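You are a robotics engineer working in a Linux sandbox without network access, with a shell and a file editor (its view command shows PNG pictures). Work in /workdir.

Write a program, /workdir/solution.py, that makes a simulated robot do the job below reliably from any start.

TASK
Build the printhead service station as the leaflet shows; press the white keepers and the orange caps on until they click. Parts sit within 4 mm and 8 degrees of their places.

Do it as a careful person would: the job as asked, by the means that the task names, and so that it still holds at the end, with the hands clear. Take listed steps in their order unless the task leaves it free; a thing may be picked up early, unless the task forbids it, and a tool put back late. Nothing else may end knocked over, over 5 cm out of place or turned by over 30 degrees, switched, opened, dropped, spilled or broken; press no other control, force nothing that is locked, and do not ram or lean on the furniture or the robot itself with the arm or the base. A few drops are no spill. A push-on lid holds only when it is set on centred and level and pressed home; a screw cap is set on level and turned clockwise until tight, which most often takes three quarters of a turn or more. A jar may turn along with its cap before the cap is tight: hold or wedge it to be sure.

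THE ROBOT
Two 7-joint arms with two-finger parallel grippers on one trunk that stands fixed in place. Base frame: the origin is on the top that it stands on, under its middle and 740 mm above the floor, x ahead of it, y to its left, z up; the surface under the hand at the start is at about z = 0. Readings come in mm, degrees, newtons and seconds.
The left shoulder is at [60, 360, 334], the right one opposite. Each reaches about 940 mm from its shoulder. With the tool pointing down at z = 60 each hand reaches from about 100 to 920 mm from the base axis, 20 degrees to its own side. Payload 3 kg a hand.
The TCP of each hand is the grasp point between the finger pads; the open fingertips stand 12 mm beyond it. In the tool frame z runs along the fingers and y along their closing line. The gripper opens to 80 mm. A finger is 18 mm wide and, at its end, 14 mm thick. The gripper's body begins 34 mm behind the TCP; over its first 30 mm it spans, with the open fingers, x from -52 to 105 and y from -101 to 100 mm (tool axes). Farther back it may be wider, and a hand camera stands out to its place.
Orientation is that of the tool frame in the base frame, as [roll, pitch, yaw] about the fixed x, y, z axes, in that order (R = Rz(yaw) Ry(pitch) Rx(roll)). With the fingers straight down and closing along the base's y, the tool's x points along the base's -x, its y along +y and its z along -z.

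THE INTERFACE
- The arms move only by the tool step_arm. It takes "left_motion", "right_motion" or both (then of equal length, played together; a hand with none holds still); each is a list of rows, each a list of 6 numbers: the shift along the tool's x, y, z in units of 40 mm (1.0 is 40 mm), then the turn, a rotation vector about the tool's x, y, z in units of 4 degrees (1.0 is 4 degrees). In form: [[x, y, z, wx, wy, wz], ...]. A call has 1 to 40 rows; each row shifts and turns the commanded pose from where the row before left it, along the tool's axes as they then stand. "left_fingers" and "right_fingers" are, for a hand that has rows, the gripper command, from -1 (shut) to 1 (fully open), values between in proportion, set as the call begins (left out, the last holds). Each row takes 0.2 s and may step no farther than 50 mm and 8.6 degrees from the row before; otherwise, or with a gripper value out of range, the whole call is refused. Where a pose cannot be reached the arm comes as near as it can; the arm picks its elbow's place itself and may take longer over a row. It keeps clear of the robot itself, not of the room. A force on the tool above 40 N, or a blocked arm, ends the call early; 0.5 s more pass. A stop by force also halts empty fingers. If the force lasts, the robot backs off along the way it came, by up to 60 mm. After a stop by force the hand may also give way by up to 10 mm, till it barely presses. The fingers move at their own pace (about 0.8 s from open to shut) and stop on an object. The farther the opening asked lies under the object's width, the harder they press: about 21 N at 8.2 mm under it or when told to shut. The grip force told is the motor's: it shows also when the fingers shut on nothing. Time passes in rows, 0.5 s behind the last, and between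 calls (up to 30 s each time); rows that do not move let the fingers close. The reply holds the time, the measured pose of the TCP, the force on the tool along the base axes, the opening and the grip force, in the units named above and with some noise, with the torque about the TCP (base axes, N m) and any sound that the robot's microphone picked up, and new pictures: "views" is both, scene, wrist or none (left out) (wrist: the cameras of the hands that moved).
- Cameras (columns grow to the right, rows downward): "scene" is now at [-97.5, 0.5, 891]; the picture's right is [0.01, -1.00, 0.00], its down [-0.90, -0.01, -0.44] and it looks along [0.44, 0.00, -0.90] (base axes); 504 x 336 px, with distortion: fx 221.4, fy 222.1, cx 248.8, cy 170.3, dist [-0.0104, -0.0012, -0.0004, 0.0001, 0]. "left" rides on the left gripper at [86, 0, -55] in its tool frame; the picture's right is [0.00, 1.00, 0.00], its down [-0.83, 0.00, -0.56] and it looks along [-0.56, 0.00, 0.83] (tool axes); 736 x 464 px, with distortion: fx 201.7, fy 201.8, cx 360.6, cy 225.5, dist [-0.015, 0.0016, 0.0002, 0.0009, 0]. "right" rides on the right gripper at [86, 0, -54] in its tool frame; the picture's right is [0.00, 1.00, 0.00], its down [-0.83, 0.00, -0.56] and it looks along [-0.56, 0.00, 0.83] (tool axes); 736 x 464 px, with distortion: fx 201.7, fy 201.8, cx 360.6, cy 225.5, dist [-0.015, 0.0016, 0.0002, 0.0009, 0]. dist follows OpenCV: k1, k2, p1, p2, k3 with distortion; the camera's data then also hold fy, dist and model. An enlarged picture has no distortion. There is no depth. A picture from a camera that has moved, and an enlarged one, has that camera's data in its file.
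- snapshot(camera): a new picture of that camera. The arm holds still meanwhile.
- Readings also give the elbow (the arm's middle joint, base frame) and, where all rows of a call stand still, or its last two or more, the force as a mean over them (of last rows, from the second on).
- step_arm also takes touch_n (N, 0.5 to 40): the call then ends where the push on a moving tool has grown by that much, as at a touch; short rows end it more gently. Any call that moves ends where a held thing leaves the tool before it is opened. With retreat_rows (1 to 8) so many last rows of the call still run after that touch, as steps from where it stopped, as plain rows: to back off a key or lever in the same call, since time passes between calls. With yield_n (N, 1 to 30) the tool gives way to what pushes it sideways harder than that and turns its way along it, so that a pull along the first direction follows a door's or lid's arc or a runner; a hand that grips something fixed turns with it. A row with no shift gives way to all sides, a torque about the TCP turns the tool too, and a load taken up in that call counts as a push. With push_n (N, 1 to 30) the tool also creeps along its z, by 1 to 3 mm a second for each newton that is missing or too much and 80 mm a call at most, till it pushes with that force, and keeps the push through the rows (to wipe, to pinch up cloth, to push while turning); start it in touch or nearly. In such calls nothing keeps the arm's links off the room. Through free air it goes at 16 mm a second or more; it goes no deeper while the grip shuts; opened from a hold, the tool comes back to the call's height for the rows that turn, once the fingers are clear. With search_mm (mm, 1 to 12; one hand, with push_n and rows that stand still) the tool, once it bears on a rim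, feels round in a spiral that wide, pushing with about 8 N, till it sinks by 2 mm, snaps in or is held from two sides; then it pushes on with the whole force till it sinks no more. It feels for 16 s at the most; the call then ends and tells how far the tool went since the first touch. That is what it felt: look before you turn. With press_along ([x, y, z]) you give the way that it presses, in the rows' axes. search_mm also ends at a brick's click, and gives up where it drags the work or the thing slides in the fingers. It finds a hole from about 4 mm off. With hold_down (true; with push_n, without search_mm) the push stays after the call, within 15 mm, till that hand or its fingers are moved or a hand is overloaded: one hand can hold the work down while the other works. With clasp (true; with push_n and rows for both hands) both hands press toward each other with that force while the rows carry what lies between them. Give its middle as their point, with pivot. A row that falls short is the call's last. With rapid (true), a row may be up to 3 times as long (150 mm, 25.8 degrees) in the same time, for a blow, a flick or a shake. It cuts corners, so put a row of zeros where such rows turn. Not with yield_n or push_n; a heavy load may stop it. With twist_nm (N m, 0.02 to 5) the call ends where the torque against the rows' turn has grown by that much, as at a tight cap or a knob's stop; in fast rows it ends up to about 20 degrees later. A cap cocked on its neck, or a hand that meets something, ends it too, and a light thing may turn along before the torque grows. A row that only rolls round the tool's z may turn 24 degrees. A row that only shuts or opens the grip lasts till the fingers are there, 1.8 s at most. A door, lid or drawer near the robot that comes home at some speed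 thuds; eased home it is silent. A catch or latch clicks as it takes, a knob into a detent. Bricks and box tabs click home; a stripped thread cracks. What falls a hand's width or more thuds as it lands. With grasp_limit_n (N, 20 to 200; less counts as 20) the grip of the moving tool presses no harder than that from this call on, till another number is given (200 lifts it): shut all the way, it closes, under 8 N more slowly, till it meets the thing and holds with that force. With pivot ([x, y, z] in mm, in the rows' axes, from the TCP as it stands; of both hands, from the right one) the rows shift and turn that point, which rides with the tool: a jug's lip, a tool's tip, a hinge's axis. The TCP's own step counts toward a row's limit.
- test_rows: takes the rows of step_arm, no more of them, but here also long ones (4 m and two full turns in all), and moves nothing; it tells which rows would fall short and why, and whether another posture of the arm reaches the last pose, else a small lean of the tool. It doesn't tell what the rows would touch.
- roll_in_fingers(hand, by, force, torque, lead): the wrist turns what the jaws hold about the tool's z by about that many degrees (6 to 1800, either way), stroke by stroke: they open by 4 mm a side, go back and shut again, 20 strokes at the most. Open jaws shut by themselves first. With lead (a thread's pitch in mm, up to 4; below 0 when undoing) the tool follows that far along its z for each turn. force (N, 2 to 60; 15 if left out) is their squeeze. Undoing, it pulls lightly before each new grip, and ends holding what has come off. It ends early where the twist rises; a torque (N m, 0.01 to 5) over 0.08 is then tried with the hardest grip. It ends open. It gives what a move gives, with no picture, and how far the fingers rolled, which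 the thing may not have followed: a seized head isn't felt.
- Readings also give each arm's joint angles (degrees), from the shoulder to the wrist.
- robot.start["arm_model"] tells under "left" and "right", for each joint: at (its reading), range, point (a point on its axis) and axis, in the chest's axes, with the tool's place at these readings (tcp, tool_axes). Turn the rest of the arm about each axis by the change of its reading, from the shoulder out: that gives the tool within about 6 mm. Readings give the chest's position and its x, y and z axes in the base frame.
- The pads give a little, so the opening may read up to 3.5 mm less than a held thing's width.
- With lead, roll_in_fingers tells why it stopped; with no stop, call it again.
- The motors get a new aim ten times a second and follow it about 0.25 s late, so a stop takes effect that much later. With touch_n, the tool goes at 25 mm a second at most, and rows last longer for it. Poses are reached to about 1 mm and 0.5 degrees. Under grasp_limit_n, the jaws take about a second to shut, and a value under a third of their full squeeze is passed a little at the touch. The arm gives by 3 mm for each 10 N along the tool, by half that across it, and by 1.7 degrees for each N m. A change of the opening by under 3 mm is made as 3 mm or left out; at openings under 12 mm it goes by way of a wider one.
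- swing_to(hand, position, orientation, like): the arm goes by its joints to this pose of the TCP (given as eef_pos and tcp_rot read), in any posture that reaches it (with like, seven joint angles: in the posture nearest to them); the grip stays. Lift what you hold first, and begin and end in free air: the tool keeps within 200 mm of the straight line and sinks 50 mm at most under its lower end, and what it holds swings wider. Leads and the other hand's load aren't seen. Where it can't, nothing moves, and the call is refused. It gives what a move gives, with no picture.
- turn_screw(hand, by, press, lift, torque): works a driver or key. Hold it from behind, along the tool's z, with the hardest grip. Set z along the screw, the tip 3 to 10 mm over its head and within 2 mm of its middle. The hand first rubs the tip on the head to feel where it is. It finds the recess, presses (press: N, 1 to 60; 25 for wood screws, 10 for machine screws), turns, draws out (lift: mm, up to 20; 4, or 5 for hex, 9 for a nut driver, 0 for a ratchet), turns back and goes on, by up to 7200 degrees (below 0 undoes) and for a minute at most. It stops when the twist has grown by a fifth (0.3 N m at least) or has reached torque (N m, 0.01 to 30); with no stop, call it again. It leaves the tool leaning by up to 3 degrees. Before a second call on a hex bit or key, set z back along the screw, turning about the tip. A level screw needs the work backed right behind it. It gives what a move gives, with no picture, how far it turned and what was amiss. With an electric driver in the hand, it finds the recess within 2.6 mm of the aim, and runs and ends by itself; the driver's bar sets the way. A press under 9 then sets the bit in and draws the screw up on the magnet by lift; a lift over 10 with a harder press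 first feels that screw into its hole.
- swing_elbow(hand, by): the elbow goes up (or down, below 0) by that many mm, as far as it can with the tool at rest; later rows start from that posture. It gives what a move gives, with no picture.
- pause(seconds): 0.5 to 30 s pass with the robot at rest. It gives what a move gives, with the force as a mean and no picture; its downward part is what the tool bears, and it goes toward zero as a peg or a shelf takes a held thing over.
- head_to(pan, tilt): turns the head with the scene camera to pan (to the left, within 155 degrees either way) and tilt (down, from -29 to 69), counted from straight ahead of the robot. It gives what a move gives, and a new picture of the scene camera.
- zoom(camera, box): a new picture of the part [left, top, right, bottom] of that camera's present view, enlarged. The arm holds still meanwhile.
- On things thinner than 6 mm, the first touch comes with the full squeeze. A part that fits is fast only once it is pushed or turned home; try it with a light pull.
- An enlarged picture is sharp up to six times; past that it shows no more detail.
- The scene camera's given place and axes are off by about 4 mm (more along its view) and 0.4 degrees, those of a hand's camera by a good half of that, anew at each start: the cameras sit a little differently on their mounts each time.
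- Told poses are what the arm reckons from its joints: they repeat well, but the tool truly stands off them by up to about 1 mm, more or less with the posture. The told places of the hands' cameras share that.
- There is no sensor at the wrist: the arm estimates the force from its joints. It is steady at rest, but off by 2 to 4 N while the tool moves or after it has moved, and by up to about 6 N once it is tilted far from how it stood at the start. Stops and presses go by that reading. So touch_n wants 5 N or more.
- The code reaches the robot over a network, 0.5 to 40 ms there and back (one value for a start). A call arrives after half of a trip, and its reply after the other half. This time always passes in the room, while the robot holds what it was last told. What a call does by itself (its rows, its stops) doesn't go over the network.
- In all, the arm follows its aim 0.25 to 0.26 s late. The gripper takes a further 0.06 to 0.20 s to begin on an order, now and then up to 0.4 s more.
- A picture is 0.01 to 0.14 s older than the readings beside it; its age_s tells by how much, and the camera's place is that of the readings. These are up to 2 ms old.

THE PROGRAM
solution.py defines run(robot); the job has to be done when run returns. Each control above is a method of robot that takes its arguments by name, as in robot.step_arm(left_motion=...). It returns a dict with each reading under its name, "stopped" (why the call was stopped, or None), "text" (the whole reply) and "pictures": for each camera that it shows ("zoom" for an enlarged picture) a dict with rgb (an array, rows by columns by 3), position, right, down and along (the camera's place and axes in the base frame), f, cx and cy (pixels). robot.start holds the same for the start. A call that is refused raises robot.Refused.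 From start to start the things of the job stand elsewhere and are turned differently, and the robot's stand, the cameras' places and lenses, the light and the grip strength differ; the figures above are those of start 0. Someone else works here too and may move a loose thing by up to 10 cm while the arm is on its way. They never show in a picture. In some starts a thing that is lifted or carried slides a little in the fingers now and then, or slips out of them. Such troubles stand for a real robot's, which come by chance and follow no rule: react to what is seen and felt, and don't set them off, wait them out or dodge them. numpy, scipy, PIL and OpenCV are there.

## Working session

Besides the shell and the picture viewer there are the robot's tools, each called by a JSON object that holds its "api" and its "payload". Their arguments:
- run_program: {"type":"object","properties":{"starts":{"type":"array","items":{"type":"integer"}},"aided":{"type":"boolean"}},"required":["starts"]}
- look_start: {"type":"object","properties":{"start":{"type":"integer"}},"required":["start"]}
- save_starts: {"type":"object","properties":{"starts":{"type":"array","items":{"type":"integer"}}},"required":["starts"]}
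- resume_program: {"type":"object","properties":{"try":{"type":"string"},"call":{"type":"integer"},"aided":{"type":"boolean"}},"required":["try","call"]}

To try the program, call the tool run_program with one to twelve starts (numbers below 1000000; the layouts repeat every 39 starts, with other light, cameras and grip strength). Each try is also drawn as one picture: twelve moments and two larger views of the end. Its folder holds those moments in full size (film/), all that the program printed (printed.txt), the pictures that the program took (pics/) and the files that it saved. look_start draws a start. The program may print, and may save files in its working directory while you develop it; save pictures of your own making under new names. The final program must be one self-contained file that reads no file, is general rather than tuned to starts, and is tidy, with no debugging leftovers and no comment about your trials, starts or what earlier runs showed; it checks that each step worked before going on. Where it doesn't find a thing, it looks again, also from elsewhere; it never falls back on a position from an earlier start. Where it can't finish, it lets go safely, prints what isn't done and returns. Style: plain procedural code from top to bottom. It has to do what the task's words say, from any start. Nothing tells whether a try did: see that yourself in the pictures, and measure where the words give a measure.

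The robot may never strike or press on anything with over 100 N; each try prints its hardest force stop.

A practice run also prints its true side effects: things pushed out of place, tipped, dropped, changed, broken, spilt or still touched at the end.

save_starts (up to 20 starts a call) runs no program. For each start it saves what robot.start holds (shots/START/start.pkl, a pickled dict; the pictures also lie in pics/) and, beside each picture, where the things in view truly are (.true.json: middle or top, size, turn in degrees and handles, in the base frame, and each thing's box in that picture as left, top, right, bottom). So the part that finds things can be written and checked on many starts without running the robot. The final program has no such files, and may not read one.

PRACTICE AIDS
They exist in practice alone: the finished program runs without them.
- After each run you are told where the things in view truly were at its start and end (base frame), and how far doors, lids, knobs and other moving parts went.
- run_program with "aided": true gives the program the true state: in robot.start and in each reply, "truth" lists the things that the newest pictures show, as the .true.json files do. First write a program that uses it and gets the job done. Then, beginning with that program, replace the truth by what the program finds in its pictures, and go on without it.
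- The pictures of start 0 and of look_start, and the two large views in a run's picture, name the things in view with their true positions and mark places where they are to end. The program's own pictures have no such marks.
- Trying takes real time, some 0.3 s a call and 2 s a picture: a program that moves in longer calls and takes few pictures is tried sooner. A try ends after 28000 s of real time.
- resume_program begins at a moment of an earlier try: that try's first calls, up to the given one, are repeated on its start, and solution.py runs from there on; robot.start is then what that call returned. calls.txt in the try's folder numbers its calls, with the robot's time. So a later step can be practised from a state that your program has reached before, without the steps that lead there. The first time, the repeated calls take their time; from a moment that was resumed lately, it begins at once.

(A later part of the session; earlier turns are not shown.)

```bash
cd /workdir && cat src/g_job.py
```

```text
# ---------------------------------------------------------------- close looks

# Where the tool may be for a look at a part: (mm towards the camera's side, mm up, tilt, extra cost).
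VANTAGES = [(40, 118, 0, 0), (60, 98, 20, 0), (-130, 90, 34, 40), (-100, 80, 50, 60), (70, 185, 0, 80)]


def view_of(world, hand, thing, margin):
    return sort_colours(world, look(world, hand, corners_of(thing), margin))


def find_again(world, thing, views):
    """Finds a loose part anew in the views; tells whether it is there."""
    kind, old, astray = thing["kind"], thing["pose"], thing["doubt"] == WIDE_LOOK
    taken = [middle_of(other) for other in world["things"] if other["seat"] is None and other is not thing and other["doubt"] < WIDE_LOOK]
    found = [seen for seen in recognise(world, views, kind, [] if astray else [old])
             if seen["score"] > 0.9 - 0.2 * (astray and is_perched(seen)) + 0.001 * np.linalg.norm(middle_of(seen) - middle_of(thing))
             and all(np.linalg.norm(middle_of(seen) - place) > 10 for place in taken)]
    if not found and not thing["doubt"]:  # a sheen on the bench can spoil the colours, but not the edges
        pose, share = refined(world, views, kind, old)
        note("  by edges", step_between(old, pose), round(share, 2))
        found = [dict(kind=kind, pose=pose, score=share)] if share > 0.72 else []
    if found:
        pose = max(found, key=lambda seen: seen["score"] - 0.3 * is_perched(seen))["pose"]
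        turn = heading_of(pose[:3, :2].T @ old[:3, 0])
        if not KINDS[kind]["round"] or abs(pose[2, 2]) < 0.9:
            turn = 180 * round(turn / 180)
        thing["pose"] = pose @ spin(z=turn)
    return bool(found)


def vantage_points(world, thing):
    """Postures from which a hand's camera sees the part, the handiest first; a lying part is seen from one of its ends."""
    middle, blocks, options = middle_of(thing), obstacles(world), []
    for hand, heading, (out, up, tilt, extra) in itertools.product(HANDS, range(0, 360, 30), VANTAGES):
        way = spin(z=heading)[:3, 0]
        tool = shift(*(middle + out * way + up * UP)) @ pointing_down(heading, tilt)
        cost, posture = best_stance(stances(world, hand, tool, 80, blocks), posture_of(world, hand))
        if posture is not None:
            sideways = abs(way @ thing["pose"][:3, 2]) < 0.8 and abs(thing["pose"][2, 2]) < 0.5
            hidden = point_gaps(np.linspace(middle, apply(tool, MOUNT[:3, 3]), 40), obstacles(world, thing)).min() < 3
            options.append((cost + extra + 8 * (not is_parked(world, other_hand(hand))) + 100 * sideways + 150 * hidden, hand, posture, way))
    return [option[1:] for option in sorted(options, key=lambda option: option[0])]


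def go_round(world, thing):
    """Brings a hand to one vantage point after another, each on a new side of the part, and yields that hand."""
    ways = []
    for hand, posture, way in vantage_points(world, thing):
        if all(way @ other < 0.4 for other in ways) and park(world, other_hand(hand)) and swing(world, hand, posture):
            open_wide(world, hand)
            ways.append(way)
            yield hand


def inspect(world, thing):
    """Settles where a part is and which way round; a part that is not seen from three sides is struck off."""
    middle, views, found = middle_of(thing), [], False
    for hand in go_round(world, thing):
        views.append(view_of(world, hand, thing, thing["doubt"] + 18 * is_perched(thing)))
        wanted = 1 if thing["doubt"] == WIDE_LOOK else 3 if is_perched(thing) else 1 + KINDS[thing["kind"]]["round"]
        found = len(views) >= wanted and find_again(world, thing, views)
        if len(views) == 3 or found and (thing["doubt"] == WIDE_LOOK or not is_perched(thing)):
            break
    else:
        found = find_again(world, thing, views) if views else thing["doubt"] == CLOSE_LOOK
    if found:
        thing["doubt"] = CLOSE_LOOK if thing["doubt"] == WIDE_LOOK else 0
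        return
    if thing["doubt"] == CLOSE_LOOK:
        world["dismissed"].append(middle)
    world["things"] = [other for other in world["things"] if other is not thing]
    world["mishaps"].append(thing["kind"])


def refit_station(world, view):
    """Corrects the station's pose from a close view; tells whether it is where it was thought to be."""
    start, others = world["things"][0]["pose"], blockers(view, [thing for thing in world["things"] if thing["seat"] is None])
    pose, share = fit_shape(view, KINDS["station"]["shape"], start, [2.5, 2.5, 0.1, 0.03, 0.03, 1], others)
    note("station", step_between(start, pose), round(share, 2))
    if share > 0.5:
        place_station(world, settled("station", pose))
    return share > 0.5


def refit_grip(world, view, thing, hold):
    """Corrects how the part sits between the fingers, where it may have slid; tells whether it was seen there."""
    inside = dict(view, eye=world["mount"][hold["hand"]])
    fits = [fit_shape(inside, KINDS[thing["kind"]]["shape"], hold["grip"], [slide, 0.15, slide, 0.3, twist, 0.3],
                      [(hand_shape(view["opening"]), shift())]) for slide, twist in ((1.5, 2.5), (4, 8))]
    note("grip", *[item for pose, share in fits for item in (step_between(hold["grip"], pose), round(share, 2))])
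    pose, share = fits[int(fits[1][1] > fits[0][1] + 0.05)]
    if share > 0.3:
        hold["grip"] = pose
    thing["pose"] = view["tool"] @ hold["grip"]
    return share > 0.3


def sits_in_seat(world, hand, thing):
    view, kind = look(world, hand, corners_of(thing), 15), KINDS[thing["kind"]]
    spread = [1.5, 1.5, 0.7, 2, 2, 0.03 if kind["round"] else 2]
    pose, share = fit_shape(view, kind["shape"], thing["pose"], spread, blockers(view, station_of(world)))
    note("seated", step_between(thing["pose"], pose), round(share, 2))
    return share > 0.35 and near(pose, thing["pose"], 3.5, 7)


def found_at_seat(world, views, kind, seat):
    """The pose of a part that the views show in the seat or caught on the way in; None if there is none."""
    starts = [world["things"][0]["pose"] @ shift(z=up) @ seat for up in np.linspace(0, LEADS[kind], 3)]
    pose, share = max((refined(world, views, kind, start) for start in starts), key=lambda fit: fit[1])
    coloured = np.concatenate([view["colours"][KINDS[kind]["colour"]][cover(view, kind, pose)[1] & view["seen"]] for view in views])
    right_way = sum(hollow_end(view, kind, pose) for view in views) >= 0
    note("SEAT?", kind, step_between(starts[0], pose), round(share, 2), round(coloured.mean(), 2), right_way)
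    return pose if share > 0.6 and coloured.sum() > 0.3 * len(coloured) and right_way else None


def look_into_seat(world, kind, seat):
    """Looks from two sides whether a part that went astray has dropped into the seat; unless it is home, it stays loose."""
    chassis = world["things"][0]
    halfway = dict(kind=kind, pose=chassis["pose"] @ shift(z=LEADS[kind] / 2) @ seat)
    views = [view_of(world, hand, halfway, 25) for hand in itertools.islice(go_round(world, halfway), 2)]
    for view in views:
        refit_station(world, view)
    pose = found_at_seat(world, views, kind, seat) if views else None
    if pose is not None:
        home = kind not in CLICKING and near(pose, chassis["pose"] @ seat, 3, 6)
        astray = next((thing for thing in loose_of(world, kind) if thing["doubt"] == WIDE_LOOK), None)
        world["things"] = [thing for thing in world["things"] if thing is not astray]
        world["things"].append(dict(kind=kind, pose=pose, seat=seat if home else None, failed=[], doubt=0))
        join_station(world)
        note("DROPPED IN", home)


# ---------------------------------------------------------------- taking, seating and putting down

# How far above its seat each part first meets its guide, and where a part is tried next (mm) if it does not go in.
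LEADS = dict(pad=14.2, hood=28, spring=36.2, wiper=9.2, sled=16.2, keeper=10.2, cap=5)
OFFSETS = [(0, 0), (0, 0), (1.2, 0), (-0.6, 1), (-0.6, -1)]
CLICKING = ("keeper", "cap")


def has_hold(world, hold):
    return 0.45 * hold["width"] < world["now"][hold["hand"] + "_width"] < hold["width"] + 2.5


def rise(world, hand, height, way=UP):
    """Draws the tool up to the height."""
    lack = height - world["aim"][hand][2, 3]
    if lack > 1:
        glide(world, hand, shift(*lack * way) @ world["aim"][hand], 15)


def fits_at(world, thing, hand, tool, opening):
    pieces = tool @ hand_blocks(opening)
    return block_gaps(pieces, obstacles(world, thing)).min() > -0.7 and lowest(pieces) > -0.5 and in_reach(world, hand, tool)


def take(world, thing, hold):
    """Picks the part up; tells whether the hand holds it."""
    hand, way, planned = hold["hand"], hold["way"], thing["pose"]
    if not (park(world, other_hand(hand)) and swing(world, hand, hold["posture"])):
        thing["failed"].append((hand, hold["tool"]))
        return False
    set_fingers(world, hand, hold["width"] + APPROACH_PLAY)
    if not is_perched(thing) and not find_again(world, thing, [view_of(world, hand, thing, 15)]):
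        thing["failed"].append((hand, hold["tool"]))
        thing["doubt"] = WIDE_LOOK
        return False
    tool = hold["tool"] = thing["pose"] @ inverse(planned) @ hold["tool"]
    if not same_rest(thing["kind"], planned, thing["pose"], 8):
        return False
    if not fits_at(world, thing, hand, tool, hold["width"] + APPROACH_PLAY):
        thing["failed"].append((hand, tool))
        return False
    if glide(world, hand, shift(*40 * way) @ tool) and (glide(world, hand, tool, 5, touch_n=7) or near(world["aim"][hand], tool, 2.5, 2)):
        set_fingers(world, hand, 0)
        note("took", step_between(tool, tool_of(world, hand)), hold["width"], world["now"][hand + "_width"])
        if has_hold(world, hold):
            world["held"], thing["hold"], hold["grip"] = thing, hold, gripped(thing, tool_of(world, hand))
            rise(world, hand, tool[2, 3] + HOVER, way)
            return True
        set_fingers(world, hand, hold["width"] + APPROACH_PLAY)
    rise(world, hand, tool[2, 3] + HOVER, way)
    thing["failed"].append((hand, tool))
    thing["doubt"] = WIDE_LOOK
    return False


def let_go(world, thing, hold, play, way=UP):
    hand = hold["hand"]
    thing["pose"], world["held"] = tool_of(world, hand) @ hold["grip"], None
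    set_fingers(world, hand, hold["width"] + play)
    rise(world, hand, world["aim"][hand][2, 3] + HOVER, way)


def set_down(world, thing, hold, release):
    """Lowers the held part to its release and lets go, unless something stops it well above that."""
    hand, tool, way = hold["hand"], release["tool"], release["way"]
    if glide(world, hand, shift(*45 * way) @ tool) and glide(world, hand, shift(*6 * way) @ tool, 5, touch_n=6):
        glide(world, hand, tool, 1.5, touch_n=6)
    short = tool_of(world, hand)[2, 3] - tool[2, 3]
    if has_hold(world, hold) and short < 14:
        if short > 1.5:
            glide(world, hand, shift(z=-min(short, 4)) @ world["aim"][hand])
        let_go(world, thing, hold, APPROACH_PLAY, way)
        thing.update(pose=settled(thing["kind"], thing["pose"]), failed=[])
    else:
        rise(world, hand, tool[2, 3] + HOVER, way)


def aim_at_seat(world, thing, hold, goal):
    """The tool pose that puts the held part in its seat, from one picture of both; None if either is amiss."""
    hand = hold["hand"]
    thing["pose"] = tool_of(world, hand) @ hold["grip"]
    view = look(world, hand, np.r_[corners_of(thing), corners_of(dict(thing, pose=world["things"][0]["pose"] @ goal))], 22)
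    if not (has_hold(world, hold) and refit_grip(world, view, thing, hold)):
        return None
    if not refit_station(world, view):
        world["stale"] = True
        return None
    tool = world["things"][0]["pose"] @ goal @ inverse(hold["grip"])
    return tool if fits_at(world, thing, hand, tool, hold["width"] + RELEASE_PLAY) else None


def press(world, hand, forces, heard):
    """Presses straight down, ever harder, until there have been more clicks than were heard before."""
    for force in forces:
        if world["clicks"] == heard:
            glide(world, hand, shift(z=-4 - 0.4 * force) @ world["aim"][hand], 1, touch_n=force)


def press_with_fingertips(world, hand, thing, heard):
    tool = tool_of(world, hand)
    top = apply(thing["pose"], [0, 0, KINDS[thing["kind"]]["size"][2]])
    tool[:3, 3] = top - 12 * tool[:3, 2]
    set_fingers(world, hand, 0)
    if glide(world, hand, shift(z=12) @ tool):
        glide(world, hand, shift(z=-4) @ tool, 2, touch_n=7)
        press(world, hand, (16, 26, 36), heard)
    rise(world, hand, tool[2, 3] + HOVER)


def feel_round(world, hand, radius):
    """Presses down lightly while the tool goes once round a small level circle."""
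    aim, angles = world["aim"][hand], np.radians(np.arange(0, 361, 45))
    circle = np.pad(radius * np.c_[np.cos(angles), np.sin(angles)], ((1, 2), (0, 1)))
    rows = np.pad(np.diff(circle, axis=0) @ aim[:3, :3] / 40, ((0, 0), (0, 3)))
    call(world, "step_arm", **{hand + "_motion": rows.tolist()}, push_n=8, press_along=(-aim[2, :3]).tolist())
    tool = tool_of(world, hand)
    world["aim"][hand] = tool if world["now"]["stopped"] else shift(z=tool[2, 3] - aim[2, 3]) @ aim


def insert(world, thing, hold, goal):
    """Lowers the held part into its seat, feeling for the way where it catches; tells whether it went in."""
    hand, above, heard = hold["hand"], LEADS[thing["kind"]] + 7, world["clicks"]
    tool = aim_at_seat(world, thing, hold, goal)
    for x, y in OFFSETS:
        if tool is None or not glide(world, hand, shift(z=above) @ tool, 15):
            return False
        tool = aim_at_seat(world, thing, hold, goal)
        if tool is None or not glide(world, hand, shift(x, y, above) @ tool):
            return False
        glide(world, hand, shift(x, y, -5) @ tool, 2.5, touch_n=7)
        for radius in (0.8, 1.5, 2.2, None):
            short = tool_of(world, hand)[2, 3] - tool[2, 3]
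            note("down", step_between(tool, tool_of(world, hand)))
            if world["clicks"] > heard or short < 3 and has_hold(world, hold):
                return True
            if radius and has_hold(world, hold):
                feel_round(world, hand, radius)
        rise(world, hand, tool[2, 3] + above)
    return False


def seat_part(world, thing, seat, hold, goal):
    """Puts the held part in its seat, presses it home if it is one that clicks, and checks it."""
    hand, clicks, heard = hold["hand"], thing["kind"] in CLICKING, world["clicks"]
    if not insert(world, thing, hold, goal):
        return
    if clicks:
        press(world, hand, (16, 24), heard)
    let_go(world, thing, hold, RELEASE_PLAY)
    thing["pose"] = world["things"][0]["pose"] @ seat
    sits = sits_in_seat(world, hand, thing)
    if clicks and sits and world["clicks"] == heard:
        press_with_fingertips(world, hand, thing, heard)
    if world["clicks"] > heard if clicks else sits:
        thing["seat"] = seat
        join_station(world)
    else:
        thing["doubt"] = WIDE_LOOK
        world["mishaps"].append(thing["kind"])


def carries(world, hold):
    return world["held"] is not None and has_hold(world, hold)


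def leave_here(world, thing, hold):
    """Lowers the held part onto whatever is under it and lets go."""
    aim = world["aim"][hold["hand"]]
    glide(world, hold["hand"], shift(z=10 - aim[2, 3]) @ aim, 3, touch_n=6)
    let_go(world, thing, hold, APPROACH_PLAY)
    thing["doubt"] = WIDE_LOOK


def put_back(world, thing, hold):
    """Puts the held part down where it came from, or else on a free spot, or else on whatever is under it."""
    hand = hold["hand"]
    note("PUT BACK")
    rise(world, hand, 100)
    for turns_left in (None, 0, 1, 0, 1, 2)[int(is_perched(dict(thing, pose=hold["tool"] @ hold["grip"]))):]:
        if carries(world, hold):
            world["stances"] = {}
            release = hold if turns_left is None else plan_set_down(world, thing, None, hold, posture_of(world, hand), turns_left)
            if release and swing(world, hand, release["posture"]):
                set_down(world, thing, hold, release)
    if carries(world, hold):
        leave_here(world, thing, hold)
    thing["failed"].append((hand, hold["tool"]))
    world["mishaps"].append(thing["kind"])
    world["dead ends"] += 1


def deliver(world, thing, seat, hold, release):
    """Takes the held part to its release; if that goes wrong, it is put back, or noted as fallen."""
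    hand = hold["hand"]
    for _ in range(3):
        if release and carries(world, hold) and swing(world, hand, release["posture"]):
            if release["turns left"] < 0:
                seat_part(world, thing, seat, hold, release["goal"])
            else:
                set_down(world, thing, hold, release)
            break
        if release and carries(world, hold):
            world["stances"] = {}
            release = plan_release(world, thing, seat, hold, posture_of(world, hand), release["turns left"])
    if carries(world, hold):
        put_back(world, thing, hold)
    if world["held"]:
        note("FELL")
        thing.update(pose=resting(thing["kind"], spin(), *tool_of(world, hand)[:2, 3]), doubt=WIDE_LOOK, failed=[])
        world["held"] = None
        world["mishaps"].append(thing["kind"])
        rise(world, hand, 120)


# ---------------------------------------------------------------- the job


def slide_part(world, thing, seat):
    """Slides the part under the fingertips to where it can be taken; tells whether there was a way to try."""
    plan = None if is_perched(thing) else plan_slide(world, thing, seat)
    note("SLIDE", thing["kind"], plan and (plan["hand"], plan["way"], plan["tool"][:3, 0]))
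    if not plan:
        return False
    hand, tool, back = plan["hand"], plan["tool"], along_fingers(plan["tool"])
    thing["failed"].append((hand, tool))
    if park(world, other_hand(hand)) and swing(world, hand, plan["posture"]) and fits_at(world, thing, hand, tool, 0):
        set_fingers(world, hand, 0)
        if glide(world, hand, shift(*12 * back) @ tool, 15):
            glide(world, hand, shift(z=-4) @ tool, 2, touch_n=6)
            glide(world, hand, shift(*plan["way"]) @ world["aim"][hand], 2.5, push_n=6, press_along=(-tool[2, :3]).tolist())
            thing.update(pose=shift(*plan["way"]) @ thing["pose"], failed=[], doubt=WIDE_LOOK)
        rise(world, hand, tool[2, 3] + HOVER, back)
    return True


def drag_chassis(world):
    """Slides the empty chassis a little by one of its walls, and has the bench surveyed again."""
    plan = plan_drag(world)
    note("DRAG", plan and {k: plan[k] for k in ("cost", "hand", "width")}, plan and step_between(world["things"][0]["pose"], plan["end"] @ plan["grip"]))
    if not plan:
        world["dragged"] = True
        return
    hand, world["stale"] = plan["hand"], True
    if park(world, other_hand(hand)) and swing(world, hand, plan["posture"]):
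        set_fingers(world, hand, plan["width"] + APPROACH_PLAY)
        found = refit_station(world, look(world, hand, plan["end"][:3, 3] - 15 * UP, 60))
        tool = world["things"][0]["pose"] @ inverse(plan["grip"])
        if found and glide(world, hand, shift(z=40) @ tool) and glide(world, hand, tool, 5, touch_n=7):
            set_fingers(world, hand, 0)
            world["dragged"] = has_hold(world, plan)
            if world["dragged"]:
                glide(world, hand, plan["end"], 2, touch_n=12)
                place_station(world, settled("station", tool_of(world, hand) @ plan["grip"]))
            set_fingers(world, hand, plan["width"] + APPROACH_PLAY)
        rise(world, hand, tool[2, 3] + HOVER)


def move_part(world, thing, seat):
    """Moves the part one step nearer to its seat (or just aside, without a seat); tells whether there was a way to try."""
    plan = plan_transfer(world, thing, seat)
    note("PLAN", thing["kind"], plan and (plan[0]["hand"], plan[1]["turns left"], round(float(plan[0]["width"]))))
    if plan and take(world, thing, plan[0]):
        deliver(world, thing, seat, *plan)
    return bool(plan)


def work_on(world, kind, seat):
    """Does whatever comes next for one step of the leaflet."""
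    if world["stale"] or not loose_of(world, kind):
        note("SURVEY")
        world["stale"] = False
        survey(world)
        if len(station_of(world)) == 1 and not world["dragged"] and not seats_in_reach(world, world["things"][0]["pose"], 90):
            return drag_chassis(world)
    parts = sorted(loose_of(world, kind), key=lambda thing: (not is_perched(thing), thing["doubt"] < WIDE_LOOK, not is_upright(thing), thing["doubt"]))
    for thing in parts:
        if thing["doubt"]:
            note("INSPECT", kind, thing["doubt"])
            return inspect(world, thing)
        if len(thing["failed"]) in (3, 6) and slide_part(world, thing, seat) or move_part(world, thing, seat):
            return
    for thing in parts:
        if slide_part(world, thing, seat):
            return
        if thing["failed"]:
            thing["failed"] = []
            return
        others = [other for other in world["things"] if other["seat"] is None and other is not thing]
        for other in sorted(others, key=lambda other: np.linalg.norm(middle_of(other) - middle_of(thing)))[:2]:
            if np.linalg.norm(middle_of(other) - middle_of(thing)) < 120 and move_part(world, other, None):
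                return
    world["stale"], world["unreached"] = True, {hand: [] for hand in HANDS}
    world["dead ends"] += 1


def get_ready(world):
    """Parks both arms and calibrates their cameras."""
    for hand, arm in world["arms"].items():
        parked = tool_in(arm, world["other posture"][other_hand(hand)])
        glide(world, hand, parked, 35, **{hand + "_fingers": 1.0})
    for hand in HANDS:
        for x, y in ((310, 430), (310, 250), (250, 100)):
            tool = shift(x, y * side_of(hand), 120) @ pointing_down(180, 25)
            if park(world, other_hand(hand)) and swing_to_pose(world, hand, tool) and calibrate_camera(world, hand):
                break


def follow_leaflet(world):
    """Takes the steps in their order, and stops at one that cannot be done."""
    for kind, seat in steps_left(world):
        world["dead ends"], mishaps = 0, 0
        for attempt in itertools.count():
            if attempt == 60 or world["dead ends"] >= 8:
                return
            if world["mishaps"].count(kind) > mishaps:
                mishaps = world["mishaps"].count(kind)
                look_into_seat(world, kind, seat)
            else:
                work_on(world, kind, seat)
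            if any(thing["seat"] is seat for thing in world["things"]):
                break


def run(robot):
    world = make_world(robot)
    try:
        get_ready(world)
        follow_leaflet(world)
    except robot.Refused as refusal:
        print("The robot refused a call:", refusal)
    if world["held"]:
        leave_here(world, world["held"], world["held"]["hold"])
    for hand in HANDS:
        park(world, hand)
    if steps_left(world):
        print("Not done: these parts are not in place:", ", ".join(kind for kind, _ in steps_left(world)))
```

```bash
cd /workdir && cat src/a_geom.py src/a_parts.py src/b_arm.py
```

```text
"""Builds the printhead service station with the two arms, guided by the hand cameras."""

import itertools

import cv2
import numpy as np
from scipy.sparse.csgraph import dijkstra
from scipy.spatial import ConvexHull
from scipy.spatial.transform import Rotation
from scipy.stats import theilslopes

HANDS = ("left", "right")
RANDOM = np.random.default_rng(0)
UP = np.array([0.0, 0.0, 1.0])


# ---------------------------------------------------------------- poses (4 x 4, mm and degrees)


def shift(x=0.0, y=0.0, z=0.0):
    pose = np.eye(4)
    pose[:3, 3] = x, y, z
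    return pose


def spin(x=0.0, y=0.0, z=0.0):
    pose = np.eye(4)
    pose[:3, :3] = cv2.Rodrigues(np.radians([x, y, z]))[0]
    return pose


def frame(axes, position):
    pose = shift(*position)
    pose[:3, :3] = Rotation.from_matrix(np.transpose(axes)).as_matrix()
    return pose


def pointing_down(heading, tilt=0.0):
    """A tool orientation: the camera's side faces the heading, and a positive tilt lifts that side."""
    return spin(z=heading) @ spin(x=180) @ spin(y=tilt)


def inverse(pose):
    return np.linalg.inv(pose)


def apply(pose, points):
    points = np.asarray(points, float)
    moved = points @ np.swapaxes(pose[..., :3, :3], -1, -2)
    return moved + (pose[..., :3, 3] if points.ndim == 1 else pose[..., None, :3, 3])


def nudged(pose, step):
    """The pose shifted by step[:3] and turned about its own origin by step[3:], in the outer axes."""
    result = spin(*step[3:]) @ pose
    result[:3, 3] = pose[:3, 3] + step[:3]
    return result


def step_between(first, second):
    turn = Rotation.from_matrix(second[:3, :3] @ first[:3, :3].T).as_rotvec(degrees=True)
    return np.r_[second[:3, 3] - first[:3, 3], turn]


def near(first, second, mm, degrees):
    step = step_between(first, second)
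    return np.linalg.norm(step[:3]) < mm and np.linalg.norm(step[3:]) < degrees


def heading_of(vector):
    return np.degrees(np.arctan2(vector[1], vector[0]))


def unit(vectors):
    return vectors / np.maximum(np.linalg.norm(vectors, axis=-1, keepdims=True), 1e-9)


def turn_onto(vector, target):
    """The least turn that carries a vector onto a unit vector less than a right angle away."""
    axis = np.cross(unit(vector), target)
    return np.degrees(np.arcsin(np.linalg.norm(axis))) * unit(axis)


# ---------------------------------------------------------------- blocks, for keeping clear of things

CUBE = np.array(list(itertools.product((-1, 1), repeat=3)), float)


def block(x0, x1, y0, y1, z0, z1):
    """A block, as the matrix that maps CUBE onto it."""
    return shift((x0 + x1) / 2, (y0 + y1) / 2, (z0 + z1) / 2) @ np.diag([(x1 - x0) / 2, (y1 - y0) / 2, (z1 - z0) / 2, 1])


def drum(x, y, radius, height, sides=8):
    half = radius * np.tan(np.pi / sides)
    return [shift(x, y) @ spin(z=turn) @ block(-radius, radius, -half, half, 0, height) for turn in np.arange(0, 180, 360 / sides)]


def point_gaps(points, blocks):
    """The distance from each point to the nearest block."""
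    half = np.linalg.norm(blocks[:, :3, :3], axis=1)
    local = apply(inverse(blocks), points.reshape(-1, 3))
    outside = np.maximum(np.abs(local) - 1, 0) * half[:, None]
    return np.sqrt((outside ** 2).sum(axis=2).min(axis=0)).reshape(points.shape[:-1])


def block_gaps(first, second):
    """For each of the first blocks, the least gap to the second ones along a separating axis."""
    one, other = np.broadcast_arrays(first[:, None, :3].swapaxes(-1, -2), second[None, :, :3].swapaxes(-1, -2))
    crossed = np.cross(one[:, :, :3, None], other[:, :, None, :3]).reshape(len(first), len(second), 9, 3) + 1e-6
    axes = unit(np.concatenate([one[:, :, :3], other[:, :, :3], crossed], axis=2)).swapaxes(-1, -2)
    apart = np.abs((one[:, :, 3:] - other[:, :, 3:]) @ axes)[:, :, 0]
    return (apart - np.abs(one[:, :, :3] @ axes).sum(axis=2) - np.abs(other[:, :, :3] @ axes).sum(axis=2)).max(axis=2).min(axis=1)


def lowest(blocks):
    return apply(blocks, CUBE)[..., 2].min()


# ---------------------------------------------------------------- shapes of convex solids, for seeing things


def layers(*rectangles, at=(0, 0)):
    """Corners of a solid through level rectangles, each given as (length, width, height)."""
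    return [(at[0] + i * length / 2, at[1] + j * width / 2, z)
            for length, width, z in rectangles for i in (-1, 1) for j in (-1, 1)]


def discs(*circles, at=(0, 0)):
    """Corners of a round solid through level circles, each given as (radius, height)."""
    return [(at[0] + r * np.cos(a), at[1] + r * np.sin(a), z)
            for r, z in circles for a in np.radians(np.arange(0, 360, 15))]


def walls(length, width, thick, low, high, chamfer, at=(0, 0)):
    """Four mitred walls round an opening, chamfered at the mouth."""
    profile = [(0, low), (thick, low), (thick, high), (chamfer, high), (0, high - chamfer)]
    corners = [(-1, -1), (1, -1), (1, 1), (-1, 1), (-1, -1)]
    return [[(at[0] + i * (length / 2 + out), at[1] + j * (width / 2 + out), z) for i, j in ends for out, z in profile]
            for ends in zip(corners, corners[1:])]


def ring(inner, outer, low, high, at=(0, 0)):
    angles = np.radians(np.arange(0, 361, 20))
    return [[(at[0] + r * np.cos(a), at[1] + r * np.sin(a), z) for a in ends for r in (inner, outer) for z in (low, high)]
            for ends in zip(angles, angles[1:])]


def make_shape(solids):
    points, planes, starts, edges, normals = [], [], [], [], []
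    for corners in solids:
        hull = ConvexHull(np.array(corners, float))
        faces, face_of = np.unique(hull.equations.round(4) + 0.0, axis=0, return_inverse=True)
        for triangle, others in enumerate(hull.neighbors):
            for k, other in enumerate(others):
                if triangle < other and face_of[triangle] != face_of[other]:
                    edges.append(np.delete(hull.simplices[triangle], k) + len(points))
                    normals.append(hull.equations[[triangle, other], :3])
        starts.append(len(planes))
        planes.extend(faces)
        points.extend(corners)
    return dict(solids=[np.array(s, float) for s in solids], points=np.array(points, float), planes=np.array(planes),
                starts=np.array(starts), edges=np.array(edges), normals=np.array(normals))


def cast(shape, pose, origin, rays):
    """How far each ray runs before it meets the shape (inf if it misses), and the face's normal there."""
    planes, starts = shape["planes"].astype(np.float32), shape["starts"]
    slope = (rays @ pose[:3, :3]).astype(np.float32) @ planes[:, :3].T
    slope[slope == 0] = 1e-9
    run = -(planes[:, :3] @ apply(inverse(pose), origin) + planes[:, 3]).astype(np.float32) / slope
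    entering = np.where(slope < 0, run, -np.inf)
    enter = np.maximum.reduceat(entering, starts, axis=1)
    leave = np.minimum.reduceat(np.where(slope > 0, run, np.inf), starts, axis=1)
    depth = np.where((enter < leave) & (enter > 0), enter, np.inf).min(axis=1)
    return depth, planes[np.argmax(entering == depth[:, None], axis=1), :3]


# ---------------------------------------------------------------- the parts, each with its origin under its middle

FLOOR = 5.8
WELL, POSTS, WIPER_POCKETS = (-86, 0), ((0, 0), (96, 0)), ((-36, -16), (-36, 16))
CAP_POCKETS = (-28.5, -9.5, 9.5, 28.5)
POST_TIPS = np.array([block(x - 3, x + 3, -3, 3, 39, 42) for x, _ in POSTS])
RIMS = [block(-19.9, 116, -39.9, -37.2, 5.6, 14.5), block(-19.9, 116, 37.2, 39.9, 5.6, 14.5),
        block(113.2, 116, -37.2, 37.2, 5.6, 14.5)]


def make_kind(colour, size, solids, hold=0.0, blocks=None, is_round=False):
    """hold is the height at which the finger pads take the upright part."""
    whole = block(-size[0] / 2, size[0] / 2, -size[1] / 2, size[1] / 2, 0, size[2])
    return dict(colour=colour, size=np.array(size, float), shape=make_shape(solids), hold=hold,
                blocks=np.array(blocks or [whole]), round=is_round)


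KINDS = {
    "chassis": make_kind(
        "black", (232, 80, 42),
        [layers((200, 50, 0), (200, 50, 2.8)), layers((231.7, 79.8, 2.8), (231.7, 79.8, 5.6)),
         *apply(np.array(RIMS), CUBE), *walls(36.8, 52.8, 3, 5.6, 20, 1.5, WELL),
         *(wall for at in WIPER_POCKETS for wall in walls(12.6, 24.6, 3, 5.6, 15, 1.2, at)),
         *(discs((3, 5.6), (3, 40.5), (1.8, 42), at=at) for at in POSTS)],
        blocks=[block(-116, 116, -40, 40, 0, 6), *RIMS, block(-107.4, -64.6, -29.4, 29.4, 0, 20),
                block(-45.3, -26.7, -31.3, 31.3, 0, 15), *(block(x - 3, x + 3, -3, 3, 0, 42) for x, _ in POSTS)]),
    "pad": make_kind("pale", (36, 52, 28), [layers((34.3, 50.3, 0), (36, 52, 0.85), (36, 52, 27), (34, 50, 28))], 22.5),
    "hood": make_kind(
        "grey", (49, 65, 34),
        [*walls(43.6, 59.6, 2.6, 0, 34, 0.01), *(layers((43.6, 3, 30), (43.6, 3, 34), at=(0, y)) for y in range(-20, 21, 10))], 23),
    "spring": make_kind("grey", (12, 12, 20), [discs((5.4, 0), (6, 0.8), (6, 19.2), (5.4, 20))], 16, is_round=True),
    "wiper": make_kind(
        "green", (12, 24, 31),
        [layers((10.5, 22.5, 0), (12, 24, 0.75), (12, 24, 21)), layers((3.2, 22, 21), (1.4, 22, 31))], 20.5,
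        blocks=[block(-6, 6, -12, 12, 0, 21), block(-1.6, 1.6, -11, 11, 21, 31)]),
    "sled": make_kind(
        "blue", (115, 36, 11),
        [layers((78, 36, 0), (78, 36, 6)), *(wall for x in CAP_POCKETS for wall in walls(13.6, 28.6, 3, 6, 11, 1.2, (x, 0))),
         *ring(3.35, 9.5, 0, 5.5, (-48, 0)), *ring(3.35, 9.5, 0, 5.5, (48, 0))], 7,
        blocks=[block(-39, 39, -18, 18, 0, 11), block(-57.5, 57.5, -9.5, 9.5, 0, 5.5)]),
    "keeper": make_kind("pale", (14, 14, 14), [discs((7, 0), (7, 13), (6, 14))], 12, is_round=True),
    "cap": make_kind(
        "orange", (13, 28, 18), [layers((11.4, 26.4, 0), (13, 28, 0.8), (13, 28, 15)), *walls(8.2, 23.2, 2.4, 15, 18, 1)], 13),
}

# The leaflet's steps: each part with its seat in the chassis's frame.
STEPS = [("pad", shift(*WELL, FLOOR)), ("hood", shift(*WELL, FLOOR)),
         *(("spring", shift(*at, FLOOR)) for at in POSTS), *(("wiper", shift(*at, FLOOR)) for at in WIPER_POCKETS),
         ("sled", shift(48, 0, FLOOR + 20)), *(("keeper", shift(*at, FLOOR + 26)) for at in POSTS),
         *(("cap", shift(48 + x, 0, FLOOR + 26)) for x in CAP_POCKETS)]

# How a part can rest, give or take half a turn about the upright.
RESTS = [spin(x=180), spin(), spin(y=90), spin(y=-90), spin(x=90), spin(x=-90)]
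ALIKE_BOTH_WAYS_UP = ("pad", "spring")


def resting(kind, turn, x=0.0, y=0.0, level=0.0):
    """The pose of a part that is turned so, with its middle over (x, y) and its lowest point on the level."""
    middle = apply(turn, [0, 0, KINDS[kind]["size"][2] / 2])
    return shift(x - middle[0], y - middle[1], level - apply(turn, KINDS[kind]["shape"]["points"])[:, 2].min()) @ turn


def middle_of(thing):
    return apply(thing["pose"], [0, 0, KINDS[thing["kind"]]["size"][2] / 2])


def blocks_of(thing):
    return thing["pose"] @ KINDS[thing["kind"]]["blocks"]


def corners_of(thing):
    return apply(blocks_of(thing), CUBE).reshape(-1, 3)


# ---------------------------------------------------------------- the robot's own build

MOUNT = shift(85.55, 0, -54.2) @ spin(z=90) @ spin(x=-34.23)
PALM = [block(-24, 24, -101, 101, -45, -34), block(-32, 32, -103, 103, -105, -42), block(-52, -28, -40, 40, -90, -38),
        block(30, 88, -35, 35, -105, -47), block(88, 98, -35, 35, -105, -51), block(98, 106, -35, 35, -105, -60)]
FINGER = [block(-9, 9, 0, 14.5, -7, 12), shift(0, 15.5, -5.9) @ spin(x=31) @ block(-10.5, 10.5, -8, 0, -22, 0),
          block(-11.5, 11.5, 8, 27.5, -35, -22)]
FEET = (60, -360), (60, 360)
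STAND = [*drum(0, 0, 48, 88), block(-140, 72, -27, 27, 88, 110), shift(0, 0, 108) @ spin(y=-8) @ block(-22, 18, -16, 16, 0, 800),
         *(piece for x, y in FEET for piece in
           (*drum(x, y, 72, 140), block(-95, 76, y - 94, y + 94, 0, 22), block(-95, 60, y - 72, y + 72, 0, 105)))]
# Where the arms must not go: close to their feet, and round the back of the mast.
KEEP_OUT = [*(piece for foot in FEET for piece in (*drum(*foot, 94.5, 35, 16), *shift(z=35) @ drum(*foot, 99, 120, 16))),
            shift(0, 0, 108) @ spin(y=-8) @ block(-600, 0, -10, 10, 0, 800)]

# Sharp edges of one finger, as pairs of ends (x, y out from the pad's face, z in the tool frame).
FINGER_LINES = np.array([
    [(8.93, 9.36, -5.87), (8.83, 9.41, 7.76)], [(7.14, 9.76, 11.01), (7.1, -0.49, 10.79)],
    [(-8.69, 8.06, -5.68), (-8.8, 0.1, -5.41)], [(-8.8, 0.1, -5.41), (-8.66, -0.04, 0.66)],
    [(8.74, 7.97, -6.01), (-7.51, 7.97, -6.04)], [(8.77, 14.41, -5.89), (8.79, 14.29, 7.6)],
    [(8.82, 15.93, -6.18), (10.14, 23.25, -19.19)], [(-8.83, 8.22, -6.64), (-10.06, 15.01, -18.12)],
    [(7.2, 14.46, 11.0), (7.38, 10.5, 10.89)]])


def hand_blocks(opening):
    return np.array([spin(z=side) @ shift(y=opening / 2) @ piece for side in (0, 180) for piece in FINGER] + PALM)


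# ---------------------------------------------------------------- the arms' kinematics


def read_arm(reading, hand):
    """The arm's joint axes in the base frame and balls that cover its links, in the posture that the model is told for."""
    model, chest = reading["arm_model"][hand], frame(reading["chest axes"], reading["chest position"])
    point, axis = apply(chest, model["point"]), unit(np.array(model["axis"]) @ chest[:3, :3].T)
    tool = chest @ frame(model["tool_axes"], model["tcp"])
    shoulder, elbow, wrist = point[1], point[3], point[4]
    forearm = axis[4] * np.sign(axis[4] @ (elbow - wrist))
    bulge = -np.sign(shoulder[1]) * 85 * axis[5]
    balls = [*((0, shoulder - [0, 0, drop], 57) for drop in (60, 120, 180)),
             *((0, shoulder + aside * axis[1], 56) for aside in (-73, 0, 73)),
             *((2, shoulder + part * (point[2] - shoulder), 57) for part in (0.3, 0.55, 0.8)),
             *((2, elbow + aside * axis[3], 57) for aside in (-55, 55)),
             *((4, wrist + up * forearm, 56) for up in (200, 260, 320)),
             *((4, wrist + up * forearm + bulge, radius) for up, radius in ((0, 47), (65, 42), (130, 38))),
             (5, wrist, 53), *((5, apply(tool, [0, 0, z]), 47) for z in (-240, -195)),
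             (6, apply(tool, [0, 0, -145]), 48), *((6, apply(tool, [x, 0, -125]), 30) for x in (-55, 55)),
             *((6, apply(tool, [0, y, -68]), 36) for y in (-72, -36, 0, 36, 72)),
             (6, apply(tool, [75, 0, -75]), 34), (6, apply(tool, [-32, 0, -60]), 28),
             *((6, apply(tool, [0, y, -8]), 22) for y in (-45, 0, 45))]
    link, centre, radius = (np.array(column) for column in zip(*balls))
    limits = np.array(model["range"])
    limits[5, 0] = 3  # the wrist is never bent backwards
    return dict(at=np.array(model["at"]), range=limits, point=point, axis=axis, tool=tool,
                link=link, centre=np.c_[centre, np.ones(len(link))], radius=radius, in_hand=np.arange(len(link)) >= len(link) - 10)


def joint_motion(arm, joint, radians):
    cross = np.cross(np.eye(3), arm["axis"][joint])
    angle = np.asarray(radians)[..., None, None]
    motion = np.zeros(angle.shape[:-2] + (4, 4)) + np.eye(4)
    motion[..., :3, :3] += np.sin(angle) * cross + (1 - np.cos(angle)) * cross @ cross
    motion[..., :3, 3] = arm["point"][joint] - motion[..., :3, :3] @ arm["point"][joint]
    return motion


def link_motions(arm, postures):
    """How each of the seven links has moved from the model's posture."""
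    turns = np.radians(postures - arm["at"])
    motions = itertools.accumulate((joint_motion(arm, k, turns[..., k]) for k in range(7)), np.matmul)
    return np.stack(list(motions), axis=-3)


def tool_in(arm, postures):
    return link_motions(arm, postures)[..., 6, :, :] @ arm["tool"]


def angle_about(axis, first, second):
    return np.arctan2(np.cross(first, second) @ axis, (first * second).sum(-1) - (first @ axis) * (second @ axis))


def two_turns(outer, inner, first, second, branch):
    """The turns about two square axes, the inner one first, that carry one vector onto the other."""
    with np.errstate(invalid="ignore"):
        aside = branch * np.sqrt((first ** 2).sum(-1) - (second @ outer) ** 2 - (first @ inner) ** 2)
    between = np.outer(second @ outer, outer) + np.outer(first @ inner, inner) + np.outer(aside, np.cross(outer, inner))
    return angle_about(outer, between, second), angle_about(inner, first, between)


def postures_for(arm, tool):
    """Joint angles within range that give this tool pose, for the last joint in steps of three degrees."""
    point, axis = arm["point"], arm["axis"]
    last = np.radians(np.arange(*arm["range"][6], 3.0) - arm["at"][6])
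    q7, wrist_branch, shoulder_branch = (grid.ravel() for grid in np.meshgrid(last, (-1, 1), (-1, 1)))
    sixth = tool @ inverse(arm["tool"]) @ joint_motion(arm, 6, -q7)
    shoulder = apply(inverse(sixth), point[1]) - point[4]
    upper, fore = (v - (v @ axis[3]) * axis[3] for v in (point[1] - point[3], point[4] - point[3]))
    with np.errstate(invalid="ignore"):
        inside = np.arccos((upper @ upper + fore @ fore - (shoulder ** 2).sum(-1)) / (2 * np.linalg.norm(upper) * np.linalg.norm(fore)))
    q4 = angle_about(axis[3], fore, upper) - inside
    q5, q6 = two_turns(axis[4], axis[5], shoulder, apply(joint_motion(arm, 3, -q4), point[1]) - point[4], wrist_branch)
    third = (sixth @ joint_motion(arm, 5, -q6) @ joint_motion(arm, 4, -q5) @ joint_motion(arm, 3, -q4))[:, :3, :3]
    q1, q2 = two_turns(axis[0], axis[1], np.tile(axis[2], (len(q7), 1)), third @ axis[2], shoulder_branch)
    rest = (joint_motion(arm, 1, -q2) @ joint_motion(arm, 0, -q1))[:, :3, :3] @ third
    q3 = angle_about(axis[2], axis[3], rest @ axis[3])
    middle = arm["range"].mean(axis=1)
    postures = (np.degrees(np.stack([q1, q2, q3, q4, q5, q6, q7], axis=1)) + arm["at"] - middle + 180) % 360 - 180 + middle
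    return postures[joint_room(arm, postures) > 0]


def joint_room(arm, postures):
    return np.minimum(postures - arm["range"][:, 0], arm["range"][:, 1] - postures).min(axis=-1)


def ball_centres(arm, postures):
    return np.einsum("...bij,bj->...bi", link_motions(arm, postures)[..., arm["link"], :3, :], arm["centre"])


def posture_of(world, hand):
    return np.array(world["now"][hand + "_joint angles"])


def tool_of(world, hand):
    pose = shift(*world["now"][hand + "_eef_pos"])
    pose[:3, :3] = Rotation.from_euler("xyz", world["now"][hand + "_tcp_rot"], degrees=True).as_matrix()
    return pose


def other_hand(hand):
    return HANDS[hand == "left"]


def side_of(hand):
    return 1 if hand == "left" else -1


# ---------------------------------------------------------------- keeping clear


def surroundings(world, without=None):
    things = [blocks_of(thing) for thing in world["things"] if thing is not without and thing is not world["held"]]
    return np.concatenate([world["room"], *things])


def obstacles(world, without=None):
    return np.concatenate([STAND, KEEP_OUT, surroundings(world, without)])


def clearance(world, hand, postures, blocks, with_hand=True):
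    """The least gap in each posture between the arm and the bench, the blocks, its own foot and the other arm."""
    arm, other = world["arms"][hand], world["arms"][other_hand(hand)]
    centres, radius = ball_centres(arm, postures), arm["radius"]
    loose = (arm["link"] > 0) & (with_hand | ~arm["in_hand"])
    room = np.minimum(point_gaps(centres[:, loose], blocks), centres[:, loose, 2]) - radius[loose]
    front, foot = arm["link"] > 3, arm["link"] == 0
    own = np.linalg.norm(centres[:, front, None] - centres[:, None, foot], axis=3) - radius[front, None] - radius[foot] - 16
    beside = ball_centres(other, world["other posture"][hand])
    mutual = np.linalg.norm(centres[:, :, None] - beside, axis=3) - radius[:, None] - other["radius"] - 15
    return np.minimum(room.min(axis=1), np.minimum(own.min(axis=(1, 2)), mutual.min(axis=(1, 2))))


def strain(world, hand, postures, blocks):
    """How awkward each posture is: little room to things and to the joints' ends, a twisted arm."""
    gap, room = clearance(world, hand, postures, blocks, with_hand=False), joint_room(world["arms"][hand], postures)
    cost = 150 / np.maximum(gap + 5, 1) + 80 / (room + 2) + np.abs(postures) @ [0.02, 0.01, 0.04, 0, 0.03, 0, 0]
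    return np.where((gap > 2) & (room > 1.5), cost, np.inf)


def stances(world, hand, tool, opening, blocks, back=0 * UP):
    """Postures, so far back from the tool pose, from which the arm can come straight to it, with their costs."""
    arm, pieces = world["arms"][hand], tool @ hand_blocks(opening)
    gaps = block_gaps(pieces, blocks)
    if gaps.min() < 0.3 or lowest(pieces) < 0.5 or block_gaps(shift(*back) @ pieces, blocks).min() < min(gaps.min(), 4):
        return np.zeros((0, 7)), np.zeros(0)
    low, high = postures_for(arm, tool), postures_for(arm, shift(*back) @ tool)
    if not len(low) or not len(high):
        return np.zeros((0, 7)), np.zeros(0)
    apart = np.linalg.norm(high[:, None] - low, axis=2)
    below = np.argmin(apart, axis=1)
    costs = (strain(world, hand, high, blocks) + strain(world, hand, low, blocks)[below]) / 2 + 0.2 * apart.min(axis=1)
    usable = np.isfinite(costs) & (apart.min(axis=1) < 10 + 0.7 * back[2])
    for posture in world["unreached"][hand]:
        usable &= np.abs(high - posture).max(axis=1) > 12
    return high[usable], costs[usable] + 40 / (gaps[:6].min() + 1) + 80 / (gaps[6:].min() + 1)


def best_stance(choices, start):
    postures, costs = choices
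    if not len(costs):
        return np.inf, None
    costs = costs + 0.04 * np.abs(postures - start).max(axis=1)
    return costs.min(), postures[np.argmin(costs)]


def berth(world, hand, postures):
    """The least gap in each posture between the arm, with what it carries, and the bench or the things on it."""
    arm, blocks, hull = world["arms"][hand], surroundings(world), hand_blocks(80)
    if world["held"]:
        hull = np.r_[hull, blocks_of(dict(world["held"], pose=world["held"]["hold"]["grip"]))]
    corners = apply(tool_in(arm, postures), apply(hull, CUBE).reshape(-1, 3))
    points, radius = np.concatenate([ball_centres(arm, postures), corners], axis=1), np.pad(arm["radius"], (0, corners.shape[1]))
    return (np.minimum(point_gaps(points, blocks), points[..., 2]) - radius).min(axis=1)


def swing_is_clear(world, hand, first, second, ends, margin):
    """Whether the swing keeps off the robot and gives things a wide berth, which may narrow towards the ends of the whole way."""
    arm, way = world["arms"][hand], np.linspace(first, second, int(np.abs(second - first).max() / 3) + 3)
    places = tool_in(arm, way)[:, :3, 3]
    stray = np.linalg.norm(places - np.linspace(places[0], places[-1], len(way)), axis=1).max()
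    floor = min(places[0, 2], places[-1, 2])
    if stray > 160 or places[:, 2].min() < max(floor - 30, min(floor - 3, 90)):
        return False
    gaps = clearance(world, hand, way, np.r_[STAND, KEEP_OUT])
    allowed = berth(world, hand, ends) - 2 + margin / 120 * np.linalg.norm(places[:, None] - tool_in(arm, ends)[:, :3, 3], axis=2)
    return gaps.min() >= min(margin, gaps[0] - 1, gaps[-1] - 1) and (berth(world, hand, way) >= np.minimum(allowed.min(axis=1), 2.5 * margin)).all()


def plan_swings(world, hand, goal, barred):
    """Postures on a clear way to the goal, each reached from the one before by an even turn of all joints."""
    arm, blocks, start = world["arms"][hand], obstacles(world), posture_of(world, hand)
    nodes, verdicts = [start, goal, world["other posture"][other_hand(hand)], *world["trail"][hand][-5:-1]], {}
    for rise, spread, margin in ((50, 12, 18), (130, 20, 14), (220, 30, 10), (300, 30, 8), (90, 45, 8), (170, 45, 6)):
        for end, way in itertools.product((start, goal), (UP, np.array([1, 0, 0.3]))):
            aside = postures_for(arm, shift(*rise * way) @ tool_in(arm, end))
            gaps = clearance(world, hand, aside, blocks) if len(aside) else np.zeros(0)
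            nodes += sorted(aside[gaps > 4], key=lambda posture: np.linalg.norm(posture - end))[:1]
            nodes += list(RANDOM.permutation(aside[gaps > 25])[:6 * (rise > 50)])
        tries = start + RANDOM.random((400, 1)) * (goal - start) + RANDOM.normal(0, spread, (400, 7))
        tries = tries[(joint_room(arm, tries) > 3) & (tool_in(arm, tries)[:, 2, 3] > 110)]
        nodes += list(tries[clearance(world, hand, tries, blocks) > 25][:25]) if len(tries) else []
        lengths = 40 + np.linalg.norm((np.array(nodes)[:, None] - nodes) * [1, 1.5, 1, 1.5, 0.7, 1, 0.3], axis=2)
        verdicts = {pair: True for pair, clear in verdicts.items() if clear}
        for _ in range(250):
            before = dijkstra(lengths, indices=1, return_predecessors=True)[1]
            if before[0] < 0:
                break
            route = [0]
            while route[-1] != 1:
                route.append(before[route[-1]])
            for pair in zip(route, route[1:]):
                first, second = nodes[pair[0]], nodes[pair[1]]
                refused = any(np.abs(np.r_[first, second] - swing).max() < 8 * len(barred) for swing in barred)
                if not verdicts.get(pair) and (refused or not swing_is_clear(world, hand, first, second, np.array([start, goal]), margin)):
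                    lengths[pair], lengths[pair[::-1]] = 0, 0
                    break
                verdicts[pair] = True
            else:
                return [nodes[k] for k in route[1:]]
    return None
```

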